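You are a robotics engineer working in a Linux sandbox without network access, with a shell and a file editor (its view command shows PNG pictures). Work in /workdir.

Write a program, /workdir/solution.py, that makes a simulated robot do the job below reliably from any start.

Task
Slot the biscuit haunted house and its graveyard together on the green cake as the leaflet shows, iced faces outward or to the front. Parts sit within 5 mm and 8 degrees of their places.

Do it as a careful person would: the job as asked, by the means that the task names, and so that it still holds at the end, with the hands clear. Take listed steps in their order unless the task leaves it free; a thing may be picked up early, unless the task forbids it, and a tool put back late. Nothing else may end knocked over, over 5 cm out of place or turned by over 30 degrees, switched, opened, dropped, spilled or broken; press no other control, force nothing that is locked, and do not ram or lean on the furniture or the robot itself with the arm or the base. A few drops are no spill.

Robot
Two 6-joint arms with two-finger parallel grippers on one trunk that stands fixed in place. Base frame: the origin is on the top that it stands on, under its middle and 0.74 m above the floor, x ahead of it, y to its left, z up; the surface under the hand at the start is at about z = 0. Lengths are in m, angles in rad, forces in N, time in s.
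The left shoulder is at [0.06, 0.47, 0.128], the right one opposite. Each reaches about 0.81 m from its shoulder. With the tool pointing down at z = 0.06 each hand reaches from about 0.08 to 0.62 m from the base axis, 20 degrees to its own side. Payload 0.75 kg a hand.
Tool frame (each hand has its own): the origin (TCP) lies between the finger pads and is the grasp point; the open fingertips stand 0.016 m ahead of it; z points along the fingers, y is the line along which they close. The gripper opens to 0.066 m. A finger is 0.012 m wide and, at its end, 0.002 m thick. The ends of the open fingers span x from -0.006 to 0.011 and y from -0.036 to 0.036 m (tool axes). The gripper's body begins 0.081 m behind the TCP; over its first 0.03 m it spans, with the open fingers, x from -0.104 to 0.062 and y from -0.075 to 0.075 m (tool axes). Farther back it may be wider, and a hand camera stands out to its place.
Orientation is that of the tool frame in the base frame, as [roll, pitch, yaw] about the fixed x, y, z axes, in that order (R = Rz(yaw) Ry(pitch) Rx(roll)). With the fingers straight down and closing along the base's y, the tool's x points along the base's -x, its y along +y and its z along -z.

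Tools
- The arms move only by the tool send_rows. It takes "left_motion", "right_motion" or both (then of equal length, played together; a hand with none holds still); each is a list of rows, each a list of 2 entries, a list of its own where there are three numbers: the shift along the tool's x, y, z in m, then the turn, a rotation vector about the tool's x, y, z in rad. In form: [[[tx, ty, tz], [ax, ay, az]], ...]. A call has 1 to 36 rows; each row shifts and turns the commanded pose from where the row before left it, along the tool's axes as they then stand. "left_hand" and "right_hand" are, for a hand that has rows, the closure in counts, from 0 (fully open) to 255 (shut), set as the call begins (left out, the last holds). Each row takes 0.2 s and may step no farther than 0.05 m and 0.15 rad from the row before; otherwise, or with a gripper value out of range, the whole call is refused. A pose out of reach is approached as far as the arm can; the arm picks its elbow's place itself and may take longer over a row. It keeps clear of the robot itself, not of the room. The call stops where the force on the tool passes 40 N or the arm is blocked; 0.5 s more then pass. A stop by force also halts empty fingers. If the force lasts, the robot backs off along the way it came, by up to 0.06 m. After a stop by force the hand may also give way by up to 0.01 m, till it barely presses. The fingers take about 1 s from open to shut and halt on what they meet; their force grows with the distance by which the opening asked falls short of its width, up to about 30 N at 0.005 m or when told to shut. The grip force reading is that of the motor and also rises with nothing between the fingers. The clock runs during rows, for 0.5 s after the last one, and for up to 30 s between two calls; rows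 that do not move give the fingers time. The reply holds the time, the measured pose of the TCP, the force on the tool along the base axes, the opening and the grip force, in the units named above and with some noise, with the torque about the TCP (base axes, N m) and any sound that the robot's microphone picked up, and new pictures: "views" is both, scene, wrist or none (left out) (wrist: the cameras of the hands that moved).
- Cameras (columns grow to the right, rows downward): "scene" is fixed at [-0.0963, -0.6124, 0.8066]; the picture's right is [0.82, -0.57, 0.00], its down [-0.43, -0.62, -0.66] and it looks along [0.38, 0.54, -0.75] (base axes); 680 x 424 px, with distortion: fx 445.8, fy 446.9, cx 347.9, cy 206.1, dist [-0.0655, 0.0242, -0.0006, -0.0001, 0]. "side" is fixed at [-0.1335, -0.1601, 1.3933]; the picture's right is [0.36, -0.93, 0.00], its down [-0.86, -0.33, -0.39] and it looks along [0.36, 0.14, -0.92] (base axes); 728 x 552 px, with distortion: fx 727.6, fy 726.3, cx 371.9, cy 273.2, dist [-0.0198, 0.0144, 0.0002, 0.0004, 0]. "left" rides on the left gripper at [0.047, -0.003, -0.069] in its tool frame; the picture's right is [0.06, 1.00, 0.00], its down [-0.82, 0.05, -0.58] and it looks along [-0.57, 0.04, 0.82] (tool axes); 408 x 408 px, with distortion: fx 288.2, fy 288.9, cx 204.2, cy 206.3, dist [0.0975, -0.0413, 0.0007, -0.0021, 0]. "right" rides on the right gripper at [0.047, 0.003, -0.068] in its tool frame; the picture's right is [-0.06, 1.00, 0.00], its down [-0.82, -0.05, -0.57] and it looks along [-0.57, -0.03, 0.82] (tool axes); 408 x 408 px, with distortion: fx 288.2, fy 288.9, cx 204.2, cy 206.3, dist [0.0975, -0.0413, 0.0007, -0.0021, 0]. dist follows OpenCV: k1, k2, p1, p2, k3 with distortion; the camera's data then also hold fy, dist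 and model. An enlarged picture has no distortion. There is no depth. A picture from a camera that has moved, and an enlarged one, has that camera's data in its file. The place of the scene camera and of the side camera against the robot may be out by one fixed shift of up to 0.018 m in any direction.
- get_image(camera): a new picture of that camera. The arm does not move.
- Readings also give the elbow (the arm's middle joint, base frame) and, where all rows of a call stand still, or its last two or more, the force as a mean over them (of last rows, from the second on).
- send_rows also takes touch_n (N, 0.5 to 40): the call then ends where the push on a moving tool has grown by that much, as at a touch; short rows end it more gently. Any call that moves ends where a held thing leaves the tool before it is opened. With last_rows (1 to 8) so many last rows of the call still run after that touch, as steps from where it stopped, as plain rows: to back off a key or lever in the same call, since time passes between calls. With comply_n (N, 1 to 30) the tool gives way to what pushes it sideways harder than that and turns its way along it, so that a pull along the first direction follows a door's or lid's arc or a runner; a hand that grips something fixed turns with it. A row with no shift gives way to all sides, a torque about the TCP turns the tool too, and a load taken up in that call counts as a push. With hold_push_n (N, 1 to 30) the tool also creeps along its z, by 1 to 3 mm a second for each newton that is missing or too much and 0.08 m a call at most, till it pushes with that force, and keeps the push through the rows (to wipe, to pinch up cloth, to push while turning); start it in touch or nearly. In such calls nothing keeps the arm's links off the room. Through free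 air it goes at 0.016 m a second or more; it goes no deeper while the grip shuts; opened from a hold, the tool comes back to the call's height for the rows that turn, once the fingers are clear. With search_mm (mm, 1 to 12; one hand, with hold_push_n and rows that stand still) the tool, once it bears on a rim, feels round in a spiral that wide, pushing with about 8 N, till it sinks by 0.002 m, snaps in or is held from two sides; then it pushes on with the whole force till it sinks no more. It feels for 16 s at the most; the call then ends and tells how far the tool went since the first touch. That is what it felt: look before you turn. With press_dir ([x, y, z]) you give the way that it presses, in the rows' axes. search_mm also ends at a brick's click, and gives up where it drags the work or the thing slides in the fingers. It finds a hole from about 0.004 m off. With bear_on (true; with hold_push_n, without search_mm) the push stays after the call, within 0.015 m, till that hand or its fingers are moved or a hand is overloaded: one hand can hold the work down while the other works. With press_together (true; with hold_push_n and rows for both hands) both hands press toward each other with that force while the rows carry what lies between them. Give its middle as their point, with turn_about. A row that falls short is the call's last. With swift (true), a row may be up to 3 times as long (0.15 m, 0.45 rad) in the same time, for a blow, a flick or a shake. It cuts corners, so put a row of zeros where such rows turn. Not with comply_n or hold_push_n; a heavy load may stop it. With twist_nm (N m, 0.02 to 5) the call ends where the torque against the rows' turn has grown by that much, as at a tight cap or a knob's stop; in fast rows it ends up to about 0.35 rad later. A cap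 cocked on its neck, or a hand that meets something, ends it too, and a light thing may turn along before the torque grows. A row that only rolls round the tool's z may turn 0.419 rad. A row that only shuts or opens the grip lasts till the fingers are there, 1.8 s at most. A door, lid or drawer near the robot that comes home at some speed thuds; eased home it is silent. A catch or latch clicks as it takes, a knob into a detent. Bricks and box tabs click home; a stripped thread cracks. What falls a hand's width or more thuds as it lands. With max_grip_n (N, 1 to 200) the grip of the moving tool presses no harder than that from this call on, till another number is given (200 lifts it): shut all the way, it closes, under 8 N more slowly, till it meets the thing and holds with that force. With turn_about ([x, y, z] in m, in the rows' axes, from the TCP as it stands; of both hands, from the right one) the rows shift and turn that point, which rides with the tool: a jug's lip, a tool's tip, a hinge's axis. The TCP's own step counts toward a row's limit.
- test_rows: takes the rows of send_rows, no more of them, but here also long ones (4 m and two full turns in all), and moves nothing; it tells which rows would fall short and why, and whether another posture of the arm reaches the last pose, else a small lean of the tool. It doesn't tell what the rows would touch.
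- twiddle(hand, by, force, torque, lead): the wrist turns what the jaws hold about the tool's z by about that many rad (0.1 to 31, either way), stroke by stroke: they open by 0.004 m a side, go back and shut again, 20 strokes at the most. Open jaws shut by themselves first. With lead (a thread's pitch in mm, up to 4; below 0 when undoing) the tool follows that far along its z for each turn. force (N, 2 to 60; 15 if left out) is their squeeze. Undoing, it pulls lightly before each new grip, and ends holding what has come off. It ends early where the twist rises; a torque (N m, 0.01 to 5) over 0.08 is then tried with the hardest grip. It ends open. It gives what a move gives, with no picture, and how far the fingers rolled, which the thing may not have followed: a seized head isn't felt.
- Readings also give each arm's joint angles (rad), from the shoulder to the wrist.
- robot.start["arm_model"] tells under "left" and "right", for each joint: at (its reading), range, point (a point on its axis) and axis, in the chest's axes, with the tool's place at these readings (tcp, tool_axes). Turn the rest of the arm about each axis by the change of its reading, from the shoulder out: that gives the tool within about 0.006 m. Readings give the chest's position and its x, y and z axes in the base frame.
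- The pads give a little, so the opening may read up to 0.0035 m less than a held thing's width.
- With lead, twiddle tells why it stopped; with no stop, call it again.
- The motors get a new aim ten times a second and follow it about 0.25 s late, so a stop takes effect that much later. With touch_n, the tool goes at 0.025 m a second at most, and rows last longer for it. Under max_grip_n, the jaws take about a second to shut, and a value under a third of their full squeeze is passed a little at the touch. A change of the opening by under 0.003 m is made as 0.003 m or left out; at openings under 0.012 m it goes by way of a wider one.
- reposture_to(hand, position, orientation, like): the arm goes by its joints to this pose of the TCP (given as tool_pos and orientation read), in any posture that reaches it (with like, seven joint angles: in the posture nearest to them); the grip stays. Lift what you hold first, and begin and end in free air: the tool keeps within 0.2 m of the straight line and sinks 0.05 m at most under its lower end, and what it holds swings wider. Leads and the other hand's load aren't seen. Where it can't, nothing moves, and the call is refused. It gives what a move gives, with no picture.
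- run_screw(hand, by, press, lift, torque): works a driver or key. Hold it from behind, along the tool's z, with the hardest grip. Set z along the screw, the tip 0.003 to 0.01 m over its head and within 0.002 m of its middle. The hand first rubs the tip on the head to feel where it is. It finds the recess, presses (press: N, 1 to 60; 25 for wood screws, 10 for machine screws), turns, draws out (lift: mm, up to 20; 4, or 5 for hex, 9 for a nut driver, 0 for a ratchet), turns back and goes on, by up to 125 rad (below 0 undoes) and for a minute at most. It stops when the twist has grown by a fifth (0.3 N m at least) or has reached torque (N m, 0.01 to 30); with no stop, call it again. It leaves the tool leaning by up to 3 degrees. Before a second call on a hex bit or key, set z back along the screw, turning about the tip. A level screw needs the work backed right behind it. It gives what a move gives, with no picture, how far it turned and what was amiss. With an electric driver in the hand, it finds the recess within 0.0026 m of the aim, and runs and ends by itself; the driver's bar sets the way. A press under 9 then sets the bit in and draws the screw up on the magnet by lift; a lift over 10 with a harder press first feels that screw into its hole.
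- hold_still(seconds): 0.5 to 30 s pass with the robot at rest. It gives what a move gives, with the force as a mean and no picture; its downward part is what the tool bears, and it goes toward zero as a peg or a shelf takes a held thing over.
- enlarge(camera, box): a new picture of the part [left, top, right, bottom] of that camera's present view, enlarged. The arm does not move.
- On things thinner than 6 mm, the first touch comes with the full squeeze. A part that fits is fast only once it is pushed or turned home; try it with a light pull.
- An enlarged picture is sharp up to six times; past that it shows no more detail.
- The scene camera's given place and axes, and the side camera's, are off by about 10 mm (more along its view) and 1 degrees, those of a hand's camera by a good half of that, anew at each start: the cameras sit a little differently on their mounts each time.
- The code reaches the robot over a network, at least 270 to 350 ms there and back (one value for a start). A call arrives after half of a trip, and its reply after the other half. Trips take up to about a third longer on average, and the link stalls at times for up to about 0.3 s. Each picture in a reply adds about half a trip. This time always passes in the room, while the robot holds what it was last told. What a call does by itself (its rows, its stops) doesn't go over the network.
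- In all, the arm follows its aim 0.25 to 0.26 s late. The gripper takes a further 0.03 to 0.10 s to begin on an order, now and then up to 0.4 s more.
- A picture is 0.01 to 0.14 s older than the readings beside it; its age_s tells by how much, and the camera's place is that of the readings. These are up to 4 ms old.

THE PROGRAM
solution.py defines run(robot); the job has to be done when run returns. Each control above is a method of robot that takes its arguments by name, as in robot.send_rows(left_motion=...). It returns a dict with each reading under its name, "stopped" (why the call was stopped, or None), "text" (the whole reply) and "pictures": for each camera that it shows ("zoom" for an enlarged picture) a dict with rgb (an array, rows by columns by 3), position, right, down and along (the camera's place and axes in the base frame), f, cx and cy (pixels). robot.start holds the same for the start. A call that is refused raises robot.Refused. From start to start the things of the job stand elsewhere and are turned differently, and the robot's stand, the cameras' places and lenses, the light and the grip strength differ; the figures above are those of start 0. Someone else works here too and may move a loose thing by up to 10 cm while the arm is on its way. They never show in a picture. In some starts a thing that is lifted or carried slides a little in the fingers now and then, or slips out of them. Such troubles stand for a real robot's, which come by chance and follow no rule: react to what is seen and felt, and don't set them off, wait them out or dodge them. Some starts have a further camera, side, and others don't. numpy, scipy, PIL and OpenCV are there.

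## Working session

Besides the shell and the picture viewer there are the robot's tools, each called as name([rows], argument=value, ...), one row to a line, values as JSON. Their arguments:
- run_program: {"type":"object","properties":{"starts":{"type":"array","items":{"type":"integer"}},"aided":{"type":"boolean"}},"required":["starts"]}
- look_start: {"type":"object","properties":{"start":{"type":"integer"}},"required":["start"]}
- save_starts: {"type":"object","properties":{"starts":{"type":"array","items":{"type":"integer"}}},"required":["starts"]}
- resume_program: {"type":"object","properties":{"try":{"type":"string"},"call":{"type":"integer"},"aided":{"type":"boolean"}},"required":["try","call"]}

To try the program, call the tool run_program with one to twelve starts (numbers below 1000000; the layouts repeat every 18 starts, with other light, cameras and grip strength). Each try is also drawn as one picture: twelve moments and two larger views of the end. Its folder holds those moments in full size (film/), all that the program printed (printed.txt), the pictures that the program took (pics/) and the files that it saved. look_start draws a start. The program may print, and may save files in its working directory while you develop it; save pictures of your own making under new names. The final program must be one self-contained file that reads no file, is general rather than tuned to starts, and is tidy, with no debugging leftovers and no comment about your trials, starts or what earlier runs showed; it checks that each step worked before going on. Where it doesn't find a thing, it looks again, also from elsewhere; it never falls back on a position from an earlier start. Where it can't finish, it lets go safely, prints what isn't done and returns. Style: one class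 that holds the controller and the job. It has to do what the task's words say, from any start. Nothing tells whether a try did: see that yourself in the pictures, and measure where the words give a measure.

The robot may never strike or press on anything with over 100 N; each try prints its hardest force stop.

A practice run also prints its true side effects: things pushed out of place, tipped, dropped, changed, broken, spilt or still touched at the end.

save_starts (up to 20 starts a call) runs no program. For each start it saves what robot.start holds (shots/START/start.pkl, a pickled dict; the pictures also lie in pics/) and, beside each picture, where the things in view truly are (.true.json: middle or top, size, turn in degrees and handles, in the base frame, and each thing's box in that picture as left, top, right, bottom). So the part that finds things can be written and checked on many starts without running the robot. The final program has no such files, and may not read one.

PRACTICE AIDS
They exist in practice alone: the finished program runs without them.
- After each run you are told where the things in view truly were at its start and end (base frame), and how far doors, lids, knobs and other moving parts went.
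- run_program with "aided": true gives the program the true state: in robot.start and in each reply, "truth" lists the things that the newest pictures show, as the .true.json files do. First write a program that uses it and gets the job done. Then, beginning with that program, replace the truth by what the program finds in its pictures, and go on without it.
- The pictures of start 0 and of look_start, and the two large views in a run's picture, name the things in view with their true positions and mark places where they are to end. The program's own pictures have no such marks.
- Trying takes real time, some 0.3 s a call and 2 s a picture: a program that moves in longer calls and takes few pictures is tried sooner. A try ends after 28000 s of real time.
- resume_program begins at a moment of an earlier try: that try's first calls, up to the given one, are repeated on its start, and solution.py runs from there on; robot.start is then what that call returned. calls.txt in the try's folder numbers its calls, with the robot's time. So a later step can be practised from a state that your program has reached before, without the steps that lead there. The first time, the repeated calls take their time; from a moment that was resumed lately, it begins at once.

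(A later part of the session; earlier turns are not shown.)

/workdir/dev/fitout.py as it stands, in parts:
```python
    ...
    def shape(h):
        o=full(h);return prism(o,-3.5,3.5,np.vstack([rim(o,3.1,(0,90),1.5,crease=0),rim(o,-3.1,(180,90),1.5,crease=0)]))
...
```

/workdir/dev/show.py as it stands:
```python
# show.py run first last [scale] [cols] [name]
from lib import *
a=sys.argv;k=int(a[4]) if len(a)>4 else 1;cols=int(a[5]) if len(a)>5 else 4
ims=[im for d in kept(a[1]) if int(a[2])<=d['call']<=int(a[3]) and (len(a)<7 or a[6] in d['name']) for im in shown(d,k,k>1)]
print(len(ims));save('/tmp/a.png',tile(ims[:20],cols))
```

```bash
cd /workdir/dev; wc -l src/*; cut -c1-230 ../runs/015*/log.txt | grep -v "travel" | head -90; python show.py 015 0 200 1 4
```

```text
   16 src/0_head.py
  173 src/a_math.py
  125 src/b_shapes.py
  204 src/c_vision.py
  126 src/d_kit.py
   75 src/e_hand.py
  251 src/m_motion.py
  240 src/n_look.py
   97 src/p_job.py
  196 src/q_steps.py
 1503 total
4 cake left 0.99 373 [  0.8    4.4    1.85 -79.79  63.18  25.06]
7 cake left 0.99 374 [-11.67   3.58  -6.57 -18.08  57.98 -26.45]
10 cake left 0.98 343 [ 1.33  0.6   2.35 -5.9  14.33 -4.42]
12 cake left 0.98 418 [ 0.58 -0.21  0.41  1.52  6.24  0.53]
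16 cake left 0.98 392 [ 0.32 -0.41 -0.43 -2.17  6.22 -1.33]
19 cake left 0.97 371 [-0.34  0.15  0.18  4.13 -0.91 -0.25]
22 cake left 0.98 377 [0.01 0.65 0.69 7.4  0.74 3.09]
22 errors [ 0.    4.63 -5.84 98.48  9.1  52.97  0.99 -8.55  6.31 -3.55 -5.35 -3.36  0.    0.   -0.68] [387.93 208.6   22.18] 1.872 [0.62 0.53 1.18 0.85 0.83 0.53 0.99]
27 cake right 0.99 335 [  4.74  -1.64  -0.73  41.14  69.09 -31.25]
31 cake right 0.99 392 [  3.74  -0.22   5.83  16.75 -16.25 -26.54]
33 cake right 0.96 371 [-3.56 -1.84 -1.74  2.65  8.27  1.68]
36 cake right 0.97 369 [0.12 0.4  0.38 1.79 5.13 1.66]
38 cake right 0.95 376 [-0.42  0.2   0.34  1.37  4.23  0.45]
41 cake right 0.97 412 [ 0.2   0.64  0.46 -1.07  1.74 -0.73]
45 cake right 0.98 375 [ 0.65  0.21  0.39 -1.97  2.45 -0.15]
45 errors [ 18.81   4.55  -3.42 -63.69   6.35 -24.73  -0.24   3.1    1.65  -3.35  -2.96  -2.27   0.14   3.47   0.32] [379.24 194.8   21.95] 0.148 [0.59 0.59 1.18 0.85 0.83 0.49 0.97 0.57 0.77 0.7  0.38 0.54 0.58 0.67]
47 vantage left 120 [8.45] [0.3] [57.52] [48.54]
49 rack left 0.93 1175 [-19.64  23.88  -0.45   0.     0.   123.88]
49 vantage right 120 [8.5] [0.3] [54.14] [53.7]
51 rack right 0.89 903 [-6.03 24.68 -0.45  0.    0.   -1.6 ]
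51 direct plain gable 0.932 [('left', np.int64(154)), ('right', np.int64(951))]
51 plan plain gable left 0.932  [-10.14 119.01   0.  ] [ 0.96 -0.28  0.  ]
55 rack right 0.85 188 [-1.31  1.91  0.    0.    0.    1.32]
55 fit plain gable [np.float64(0.91)] 71 [-0.5   0.2   0.69 -0.19 -0.52  0.29]
55 settled left 0 [ -2.5   -1.2   -3.53   7.52 -12.52   3.28]
56 settled left 0 [-0.98 -0.42 -0.42  3.87 -6.58  3.54]
57 pinched plain gable 3.0
60 vantage right 120 [6.69] [0.26] [14.26] [13.99]
63 true up right 0.78 108 [-0.47 -0.01 -0.06 -0.17 -0.2  -0.26]
63 fit plain gable [np.float64(0.92), np.float64(0.92)] 264 [ 2.42  0.61 -0.98 -0.04  0.01  0.04]
64 settled left 1 [-1.21  0.26 -0.68  3.71  5.09 -3.21]
67 true up right 0.83 95 [-0.19  0.17 -0.16  0.99 -1.85 -0.51]
68 true up left 0.0 0 [0. 0. 0. 0. 0. 0.]
68 fit plain gable [np.float64(0.83), np.float64(0.83)] 301 [-0.07 -0.5  -0.02  0.28 -0.12  0.03]
72 settled left 4 [-0.39 -0.34  0.45 -2.59 -4.85  0.41]
73 entered [-0.42 10.2  -0.32  2.7   0.35  0.53]
74 true up right 0.87 72 [ 0.1   0.2  -0.32  0.92 -2.46 -1.99]
75 true up left 0.0 0 [0. 0. 0. 0. 0. 0.]
75 fit plain gable [np.float64(0.75), np.float64(0.75)] 273 [-0.07  0.14  0.01  0.33  0.02 -0.08]
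75 found [-0.79 10.53 -0.54  9.33  1.26 -0.93]
76 settled left 0 [-0.3  -0.35  0.61 -3.08 -3.18 -1.35]
79 true up right 0.81 71 [ 0.42  0.22 -0.34  0.27 -1.21 -0.25]
80 true up left 0.0 0 [0. 0. 0. 0. 0. 0.]
80 fit plain gable [np.float64(0.37), np.float64(0.46)] 342 [ 0.99 -2.42 -0.05 -5.71 -0.35 -1.8 ]
80 PLACED plain gable 0.462 [ 0.99 -2.42 -0.05 -5.71 -0.35 -1.8 ]
80 TROUBLE plain gable it does not sit right
80 direct plain gable 0.369 [('left', np.int64(1361)), ('right', np.int64(127))]
80 plan plain gable left 0.369  [ -2.2  121.53   0.  ] [ 0.21 -0.98  0.  ]
83 fit plain gable [np.float64(0.27)] 142 [-0.09 -0.01 -0.2  -0.28  0.07  0.12]
83 TROUBLE plain gable it is not where it was
83 direct plain gable 0.308 [('left', np.int64(1494)), ('right', np.int64(92))]
83 plan plain gable left 0.308  [ -3.59 120.84   0.  ] [ 0.74 -0.67  0.  ]
85 fit plain gable [np.float64(0.35)] 114 [-0.04  0.02  0.73 -0.66  0.11  0.03]
85 settled left 0 [ 1.32 -0.03 -0.89 -7.69  1.48 -8.93]
87 settled left 1 [ 1.11 -0.09 -0.59  1.19  0.56  3.96]
88 pinched plain gable 0.0
88 TROUBLE plain gable the fingers did not close on it
90 direct plain gable 0.353 [('left', np.int64(1348)), ('right', np.int64(95))]
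90 plan plain gable left 0.353  [  0.27 117.93   0.  ] [ 0.78 -0.63  0.  ]
93 fit plain gable [np.float64(0.31)] 61 [-0.01  0.    0.07 -0.03 -0.93 -0.  ]
93 settled left 0 [ 1.8  -0.74  1.41 22.61  3.87  8.06]
95 settled left 1 [ 1.15 -0.1   0.54  0.98  5.11 -3.67]
96 pinched plain gable 0.0
96 TROUBLE plain gable the fingers did not close on it
98 direct plain gable 0.326 [('left', np.int64(1347)), ('right', np.int64(117))]
98 plan plain gable left 0.326  [ -1.68 119.56   0.  ] [ 0.79 -0.62  0.  ]
100 fit plain gable [np.float64(0.4)] 57 [ 0.06 -0.03 -0.87  0.8  -0.81 -0.07]
100 settled left 0 [ 0.48 -1.51  0.37  4.29  2.   15.33]
102 settled left 1 [ 1.    0.18  0.73  0.87  4.26 -3.2 ]
103 pinched plain gable 0.0
103 TROUBLE plain gable the fingers did not close on it
105 direct plain gable 0.327 [('left', np.int64(1405)), ('right', np.int64(127))]
105 plan plain gable left 0.327  [ -2.08 120.77   0.  ] [ 0.64 -0.77  0.  ]
108 fit plain gable [np.float64(0.36)] 118 [ 0.11 -0.05  1.72 -0.84  0.56 -0.08]
108 settled left 0 [  0.06  -0.45   0.21  -6.7   -0.73 -18.58]
111 settled left 2 [-0.2   0.45  0.05 -8.13 -1.29 -2.95]
112 pinched plain gable 0.0
112 TROUBLE plain gable the fingers did not close on it
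Traceback (most recent call last):
  File "solution.py", line 1544, in run
    try: b.build(LEAFLET[:5])
         ~~~~~~~^^^^^^^^^^^^^
  File "solution.py", line 1503, in build
    self.park(arm)
    ~~~~~~~~~^^^^^
  File "solution.py", line 970, in park
    raise RuntimeError(f"the {arm.name} arm has no free way")
RuntimeError: the left arm has no free way
16
```

View /tmp/a.png

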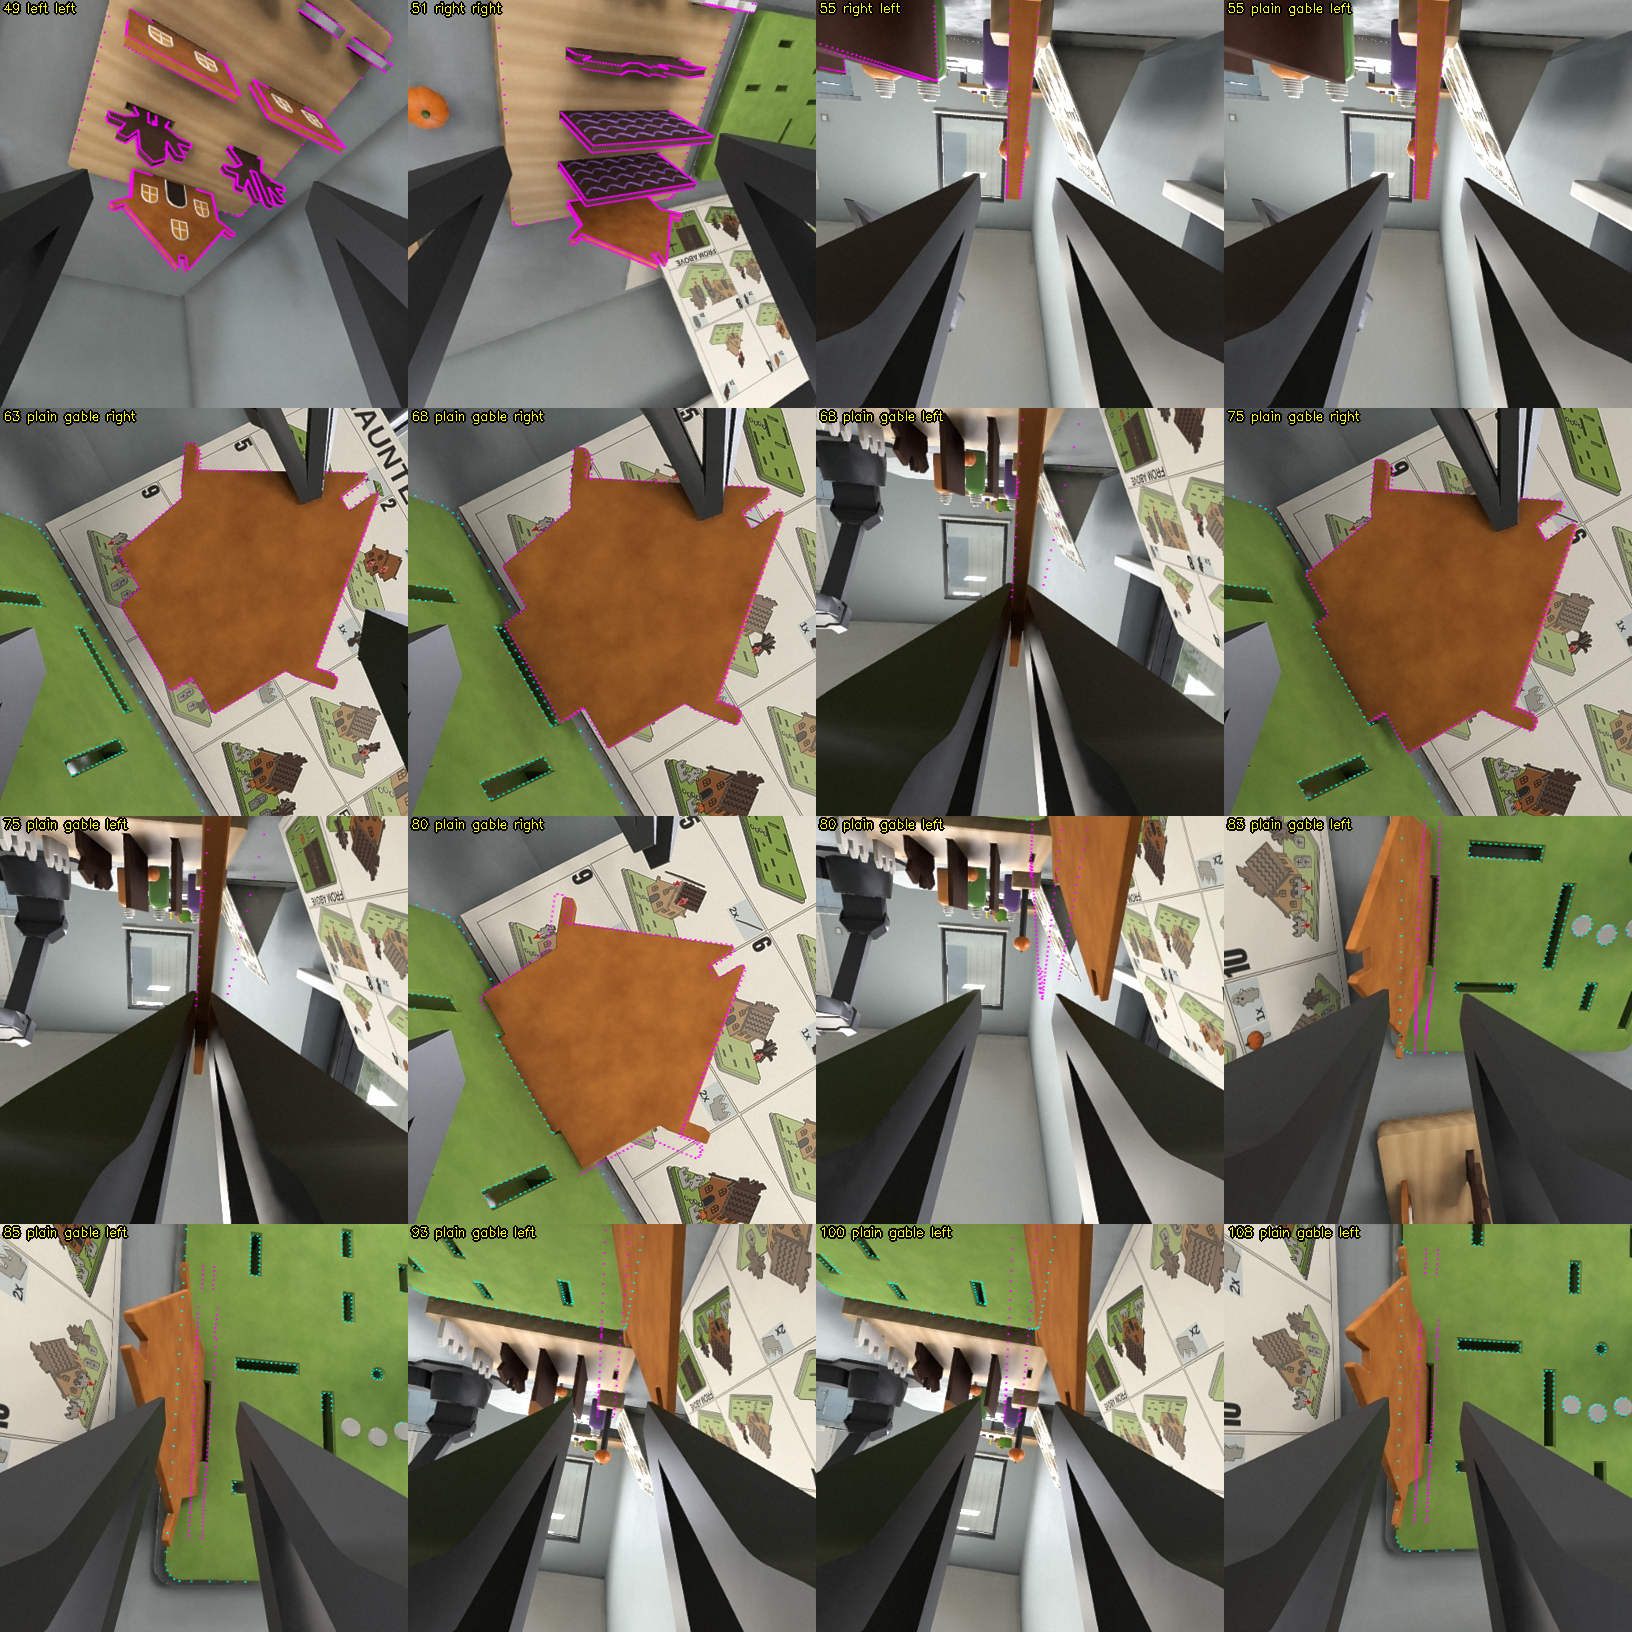

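```bash
cd /workdir/runs/015_start13; ls film; ls pics | grep png | tr '\n' ' '; sed -n 52,82p calls.txt | tr '\n' ';'; python -c "
import cv2
im=cv2.imread('film.png');print(im.shape)
h=im.shape[0];cv2.imwrite('/tmp/b.png',im[int(h*.58):])"
```

```text
00_0s.png
01_25s.png
02_48s.png
03_76s.png
04_97s.png
05_132s.png
06_159s.png
07_196s.png
08_242s.png
09_288s.png
10_341s.png
11_388s.png
000_left.png 000_right.png 000_scene.png 000_side.png 006_left.png 011_left.png 015_left.png 018_left.png 024_left.png 028_left.png 034_left.png 041_right.png 047_right.png 050_right.png 054_right.png 057_right.png 061_right.png 066_right.png 071_left.png 073_right.png 078_left.png 088_zoom.png 093_zoom.png 094_left.png 101_zoom.png 102_left.png 106_zoom.png 107_left.png 111_left.png 113_left.png 123_left.png 130_left.png 139_left.png 52 229.3 s send_rows;53 237.4 s send_rows;54 239.4 s send_rows;55 239.8 s get_image;56 242.4 s send_rows;57 245.1 s send_rows;58 247.8 s send_rows;59 250.3 s send_rows;60 257.4 s send_rows;61 265.7 s send_rows;62 270.9 s send_rows;63 271.4 s enlarge;64 273.4 s send_rows;65 275.5 s send_rows;66 277.5 s send_rows;67 277.8 s enlarge;68 278.4 s get_image;69 280.4 s send_rows;70 282.0 s send_rows;71 283.7 s send_rows;72 285.3 s send_rows;73 287.9 s send_rows;74 288.2 s enlarge;75 288.7 s get_image;76 291.3 s send_rows;77 293.1 s send_rows;78 295.8 s send_rows;79 296.1 s enlarge;80 296.6 s get_image;81 305.5 s send_rows;82 311.5 s send_rows;(1000, 1280, 3)
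```

View /tmp/b.png

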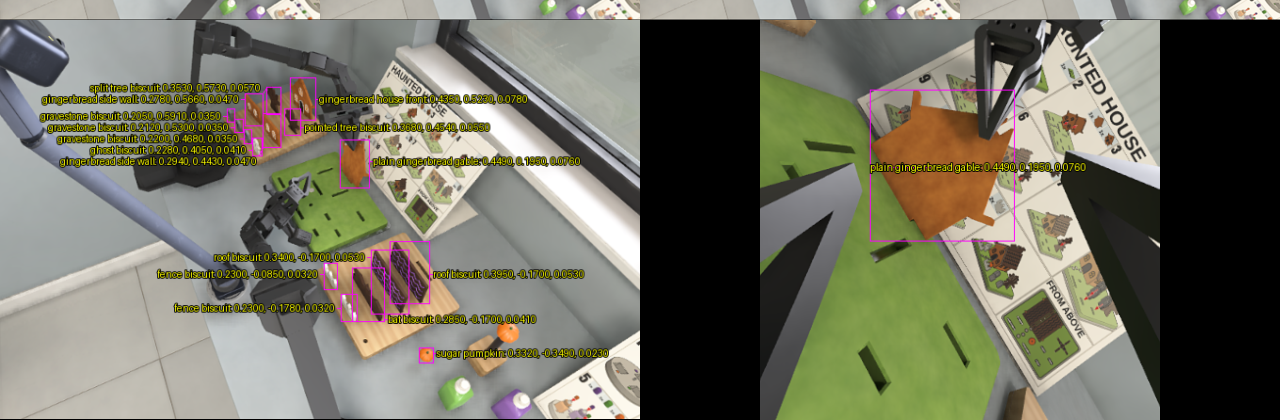

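```bash
cd /workdir; ls dev dev/src runs; wc -l dev/src/*; cat dev/build.sh
```

```text
dev:
ba.py
build.sh
cakefit.py
cakeviews.pkl
cakex.npy
calib.py
cals
cv2.pkl
dbg.py
ef.py
fitout.py
fixed.pkl
fric.py
kin.py
kin2.py
lib.py
mlib.py
show.py
sim.py
src
src_old
t1.py
t2.py
vt.py
x1.py
x2.py
x3.py
x4.py
x5.py
x_cal.py
x_util.py

dev/src:
0_head.py
a_math.py
b_shapes.py
c_vision.py
d_kit.py
e_hand.py
m_motion.py
n_look.py
p_job.py
q_steps.py

runs:
002_start1
003_start13
004_start13
005_start0
005_start5
006_start0
007_start0
008_start0
009_start2
009_start5
010_start0
011_start0
012_start0
013_start0
014_start0
015_start13
   16 dev/src/0_head.py
  173 dev/src/a_math.py
  125 dev/src/b_shapes.py
  204 dev/src/c_vision.py
  126 dev/src/d_kit.py
   75 dev/src/e_hand.py
  251 dev/src/m_motion.py
  240 dev/src/n_look.py
   97 dev/src/p_job.py
  196 dev/src/q_steps.py
 1503 total
#!/bin/bash
# usage: build.sh [experiment.py]  -> /workdir/solution.py
cd /workdir/dev
cat src/*.py > /workdir/solution.py
if [ -n "$1" ]; then cat dbg.py "$@" >> /workdir/solution.py; fi
python -m py_compile /workdir/solution.py && wc -l /workdir/solution.py
```

```bash
cd /workdir/dev/src; cat 0_head* a_math* b_shapes*
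```

```text
"""Builds the biscuit haunted house and its graveyard on the green cake.

The hands' cameras and joints are calibrated on the cake. Each part is then found by its edges,
pinched lightly, handed to the other arm if need be, and lowered into its place while the free
hand's camera watches.
"""
import math
from types import SimpleNamespace as Record

import cv2
import numpy as np
from scipy.sparse.csgraph import dijkstra
from scipy.spatial.transform import Rotation

MM = 0.001
DEG = math.pi / 180


# ---------------------------------------------------------------- rigid motions
# A pose is a 4 x 4 matrix. Most functions here also take stacks of poses or angles.

X, Y, Z = np.eye(3)
HERE = np.eye(4)


def length(v):
    return np.linalg.norm(v, axis=-1)


def unit(v):
    return v / (length(v)[..., None] + 1e-12)


def about(axis, angle):
    x, y, z = axis
    K = np.array([[0, -z, y], [z, 0, -x], [-y, x, 0]])
    angle = np.asarray(angle)[..., None, None]
    return np.eye(3) + np.sin(angle) * K + (1 - np.cos(angle)) * (K @ K)


def turn(vector):
    return cv2.Rodrigues(np.asarray(vector, float))[0]


def turn_vector(R):
    s = 0.5 * np.array([R[2, 1] - R[1, 2], R[0, 2] - R[2, 0], R[1, 0] - R[0, 1]])
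    sine, cosine = np.linalg.norm(s), 0.5 * (np.trace(R) - 1)
    if cosine < -0.99:
        return Rotation.from_matrix(R).as_rotvec()
    return s * np.arctan2(sine, cosine) / sine if sine > 1e-12 else s


def pose(position=(0, 0, 0), R=np.eye(3)):
    position = np.asarray(position, float)
    T = np.zeros(np.broadcast_shapes(position.shape[:-1], R.shape[:-2]) + (4, 4))
    T[..., :3, :3], T[..., :3, 3], T[..., 3, 3] = R, position, 1
    return T


def spin(axis, angle):
    return pose(R=about(axis, angle))


def flat_pose(x, y, z, yaw):
    return pose((x, y, z), about(Z, yaw))


def yaw_of(T):
    return np.arctan2(T[1, 0], T[0, 0])


def invert(T):
    R = T[..., :3, :3].swapaxes(-1, -2)
    return pose(-(R @ T[..., :3, 3:])[..., 0], R)


def apply(T, points):
    points = np.asarray(points, float)
    origin = T[..., None, :3, 3] if T.ndim > 2 and points.ndim > 1 else T[..., :3, 3]
    return points @ T[..., :3, :3].swapaxes(-1, -2) + origin


def twist(x):
    """The pose that shifts by x[:3] and turns by the rotation vector x[3:]."""
    return pose(x[:3], turn(x[3:6]))


def untwist(T):
    return np.r_[T[:3, 3], turn_vector(T[:3, :3])]


def shifted(T, by):
    return pose(by) @ T


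def turned_at(point, motion):
    """The same turn, made about another point."""
    return pose(point) @ motion @ pose(-np.asarray(point))


def blend(A, B, t):
    R = A[:3, :3] @ turn(t * turn_vector(A[:3, :3].T @ B[:3, :3]))
    return pose(A[:3, 3] + t * (B[:3, 3] - A[:3, 3]), R)


def apart(A, B, point=(0, 0, 0)):
    """Distance (at a point that rides with them) and angle between two poses."""
    return length(apply(A, point) - apply(B, point)), length(turn_vector(A[:3, :3].T @ B[:3, :3]))


def short_of(value, wanted, scale):
    """A cost that is nil from the wanted value up, and one at a scale's length below it."""
    return (np.maximum(wanted - value, 0) / scale) ** 2


# ---------------------------------------------------------------- the arm

UPPER_ARM = np.array([0.05955, 0.0, 0.3])
KINK = math.atan2(UPPER_ARM[0], UPPER_ARM[2])
FOREARM, HAND = 0.3, 0.1998
JOINT_LOW = np.array([-2.2, -1.4, 0.45, -2.6, 0.2, -3.05])
JOINT_HIGH = np.array([2.2, 1.22, 3.10, 2.6, 2.199, 3.05])
JOINT_SETS = np.array([[(k >> bit) & 1 for bit in range(6)] for k in range(1, 64)], float)
JOINT_TRAVEL = np.array([0.45, 0.4, 0.3, 0.15, 0.15, 0.08])
NUDGE_NOISE = 1e-3 * np.array([0.4, 1.5, 1.0, 0.5, 0.5, 0.5])
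ARM_SPREAD = np.array([0.02, 0.02, 0.02, 0.06, 0.06, 0.06] + [0.005] * 6 + [0.002] * 3)
VIEW_SPREAD = np.array([0.2 * MM] * 3 + [0.0006] * 3)


def frames(q):
    """The poses of the upper arm, the forearm and the tool, seen from the shoulder."""
    upper = about(Z, q[..., 0]) @ about(Y, q[..., 1])
    fore = upper @ about(Y, q[..., 2])
    hand = fore @ about(Z, q[..., 3]) @ about(Y, q[..., 4]) @ about(Z, q[..., 5])
    elbow = upper @ UPPER_ARM
    return (pose(R=upper @ about(Y, KINK)), pose(elbow, fore),
            pose(elbow + FOREARM * fore[..., 2] + HAND * hand[..., 2], hand))


def chain(q):
    """The tool's pose, a point on each joint's axis, and the axes."""
    _, fore, T = frames(q)
    elbow, wrist, level = fore[:3, 3], apply(fore, FOREARM * Z), fore[:3, 1]
    axes = np.array([Z, level, level, fore[:3, 2], fore[:3, :3] @ about(Z, q[3])[:, 1], T[:3, 2]])
    return T, np.array([np.zeros(3), np.zeros(3), elbow, wrist, wrist, wrist]), axes


def joints_for(T):
    """Joint angles (elbow up) for a tool pose seen from the shoulder; stretched if too far."""
    x, y, z = np.moveaxis(T[..., :3, 3] - HAND * T[..., :3, 2], -1, 0)
    upper = length(UPPER_ARM)
    c = np.clip((x * x + y * y + z * z - upper ** 2 - FOREARM ** 2) / (2 * upper * FOREARM), -1, 1)
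    waist, bend = np.arctan2(y, x), np.arccos(c)
    lean = np.arctan2(np.hypot(x, y), z) - np.arctan2(FOREARM * np.sin(bend), upper + FOREARM * c)
    R = about(Y, -lean - bend) @ about(Z, -waist) @ T[..., :3, :3]
    return np.stack([waist, lean - KINK, bend + KINK, np.arctan2(R[..., 1, 2], R[..., 0, 2]),
                     np.arccos(np.clip(R[..., 2, 2], -1, 1)), np.arctan2(R[..., 2, 1], -R[..., 2, 0])], -1)


def jacobian(q, point=(0, 0, 0)):
    """How a point that rides with the tool moves, and how the tool turns, with each joint."""
    T, points, axes = chain(q)
    return np.vstack([np.cross(axes, apply(T, point) - points).T, axes.T])


def spare_travel(q):
    """How far the joint that is nearest to its limit can still go."""
    return np.minimum(q - JOINT_LOW, JOINT_HIGH - q).min(axis=-1)


def eased(count):
    """Shares of a way, in steps that begin and end gently."""
    t = np.arange(1, count + 1) / count
    return t - 0.8 * np.sin(2 * math.pi * t) / (2 * math.pi)


def give(q):
    """How far a joint's aim lies from its angle at rest (sag under the arm's weight), and by how
    much more when it just moves (friction), rad."""
    T, points, axes = chain(q)
    masses = ((0.8, 2, 0.65 * points[2]), (0.75, 3, 0.4 * points[2] + 0.6 * points[3]),
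              (0.9, 6, points[3] + 0.1 * T[:3, 2] - 0.015 * T[:3, 0]))
    torque = np.zeros(6)
    for mass, carried_by, centre in masses:
        lever, a = centre - points[:carried_by], axes[:carried_by]
        torque[:carried_by] += 9.81 * mass * (a[:, 1] * lever[:, 0] - a[:, 0] * lever[:, 1])
    sag = np.array([0.0, -2.0, -0.7, -7.0, -12.0, -20.0]) * torque
    friction = np.array([3.0, 4.5 + 1.7 * abs(torque[1]), 4.5, 3.0, 4.0, 3.0])
    return 1e-3 * sag, 1e-3 * friction


# ---------------------------------------------------------------- shapes
# A shape is an outline in its own x-y plane, given a thickness along its z. A solid is a pair of
# a shape and its pose. What moves is also stood in for by balls: rows of centre and radius.

def rectangle(x0, x1, y0, y1, radius=0.0):
    """An anticlockwise outline, with round corners if a radius is given."""
    if not radius:
        return np.array([(x0, y0), (x1, y0), (x1, y1), (x0, y1)], float)
    centres = rectangle(x0 + radius, x1 - radius, y0 + radius, y1 - radius)
    angles = (np.arange(4)[:, None] + 2 + np.linspace(0, 1, 6)) * math.pi / 2
    return (centres[:, None] + radius * np.stack([np.cos(angles), np.sin(angles)], -1)).reshape(-1, 2)


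def circle(x, y, radius, corners=16):
    angles = np.arange(corners) * 2 * math.pi / corners
    return np.c_[x + radius * np.cos(angles), y + radius * np.sin(angles)]


def mirrored(half):
    """The whole outline from its right half, which runs upward."""
    half = np.array(half, float)
    return np.vstack([half, half[half[:, 0] != 0][::-1] * (-1, 1)])


def along(outline, spacing):
    """Points spread along the sides of an outline, and the direction of each."""
    points, ways = [], []
    for a, b in zip(outline, np.roll(outline, -1, axis=0)):
        count = max(1, round(length(b - a) / spacing))
        points += [a + (b - a) * (k + 0.5) / count for k in range(count)]
        ways += [unit(b - a)] * count
    return np.array(points), np.array(ways)


def rim(outline, z, slopes, spacing=4.0, crease=1.0, contour=1.0):
    """Edge samples round an outline (mm) at the height z. Each row holds the point, the edge's
    direction, the normals of the two faces that meet there (slopes: degrees from z outward),
    and how plainly the edge shows as a crease between them and as a contour."""
    points, ways = along(outline, spacing)
    one = np.ones(len(points))
    outward = np.c_[ways[:, 1], -ways[:, 0], 0 * one]
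    normals = [math.cos(a * DEG) * Z + math.sin(a * DEG) * outward for a in slopes]
    return np.c_[points * MM, z * MM * one, ways, 0 * one, *normals, crease * one, contour * one]


def prism(outline, low, high, edges=None):
    """A shape from an outline and its reach along z, all in mm."""
    cell = max(0.5, np.ptp(outline, axis=0).max() / 400)
    corner = outline.min(axis=0) - 60
    size = np.ceil((outline.max(axis=0) + 60 - corner) / cell).astype(int)
    solid = np.zeros(size[::-1], np.uint8)
    cv2.fillPoly(solid, [np.round((outline - corner) / cell * 16).astype(np.int32)], 1, shift=4)
    outside = cv2.distanceTransform(1 - solid, cv2.DIST_L2, cv2.DIST_MASK_PRECISE)
    inside = cv2.distanceTransform(solid, cv2.DIST_L2, cv2.DIST_MASK_PRECISE)
    box = np.array([[*outline.min(axis=0), low], [*outline.max(axis=0), high]]) * MM
    return Record(outline=outline * MM, box=box, middle=box.mean(axis=0), edges=edges, round=False,
                  field=(outside - np.maximum(inside - 1, 0)) * cell * MM, corner=corner * MM, cell=cell * MM)


def block(x0, x1, y0, y1, z0, z1):
    return prism(rectangle(x0, x1, y0, y1), z0, z1)


def balls_of(shape, size, extra=0.0):
    """Balls of about this size (mm) that fill a block, each grown by the extra."""
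    counts = np.maximum(np.round((shape.box[1] - shape.box[0]) / (size * MM)), 1).astype(int)
    cell = (shape.box[1] - shape.box[0]) / counts
    centres = shape.box[0] + (np.indices(counts).reshape(3, -1).T + 0.5) * cell
    return np.c_[centres, np.full(len(centres), 0.36 * length(cell) + extra * MM)]


def moved_balls(T, balls):
    centres = apply(T, balls[:, :3])
    return np.concatenate([centres, np.broadcast_to(balls[:, 3:], centres.shape[:-1] + (1,))], -1)


def from_outline(shape, points):
    """Signed distance of points from the outline, in the shape's x-y plane."""
    rows, columns = shape.field.shape
    u, v = [(points[..., k] - shape.corner[k]) / shape.cell for k in (0, 1)]
    column, row = np.clip(u, 0, columns - 1), np.clip(v, 0, rows - 1)
    near = shape.field[(row + 0.5).astype(int), (column + 0.5).astype(int)]
    return near + np.hypot(u - column, v - row) * shape.cell


def room_of(balls, solids, enough=0.04):
    """For each set in a stack of balls, its least distance from the solids, up to enough."""
    least = np.full(len(balls), enough)
    if not len(balls):
        return least
    reach = balls[..., 3].max() + enough
    low, high = balls[..., :3].min(axis=(0, 1)), balls[..., :3].max(axis=(0, 1))
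    flat = balls.reshape(-1, 4)
    for shape, T in solids:
        middle, half = apply(T, shape.middle), abs(T[:3, :3]) @ (shape.box[1] - shape.middle) + reach
        if np.any(middle - half > high) or np.any(middle + half < low):
            continue
        near = np.flatnonzero(abs(flat[:, 0] - middle[0]) < half[0])
        for k in (2, 1):
            near = near[abs(flat[near, k] - middle[k]) < half[k]]
        local = (flat[near, :3] - T[:3, 3]) @ T[:3, :3]
        side = from_outline(shape, local)
        deep = np.maximum(shape.box[0, 2] - local[:, 2], local[:, 2] - shape.box[1, 2])
        gap = np.where((side > 0) & (deep > 0), np.hypot(side, deep), np.maximum(side, deep))
        np.minimum.at(least, near // balls.shape[1], gap - flat[near, 3])
    return least


def hidden(solids, eye, points, grow=0.0):
    """Which points lie behind one of the solids, seen from the eye (or each from its own)."""
    result = np.zeros(len(points), bool)
    for shape, T in solids:
        start = (points - T[:3, 3]) @ T[:3, :3]
        ray = (eye - points) @ T[:3, :3] + 1e-12
        a, b = (shape.box[0] - grow - start) / ray, (shape.box[1] + grow - start) / ray
        enter = np.maximum(np.minimum(a, b).max(axis=1), 0)
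        leave = np.minimum(np.maximum(a, b).min(axis=1), 1)
        hit = np.flatnonzero((leave > enter) & ~result)
        if len(hit):
            t = enter[hit, None] + (leave - enter)[hit, None] * np.linspace(0, 1, 14)
            inside = from_outline(shape, start[hit, None] + t[..., None] * ray[hit, None])
            result[hit] = inside.min(axis=1) < grow
    return result
```

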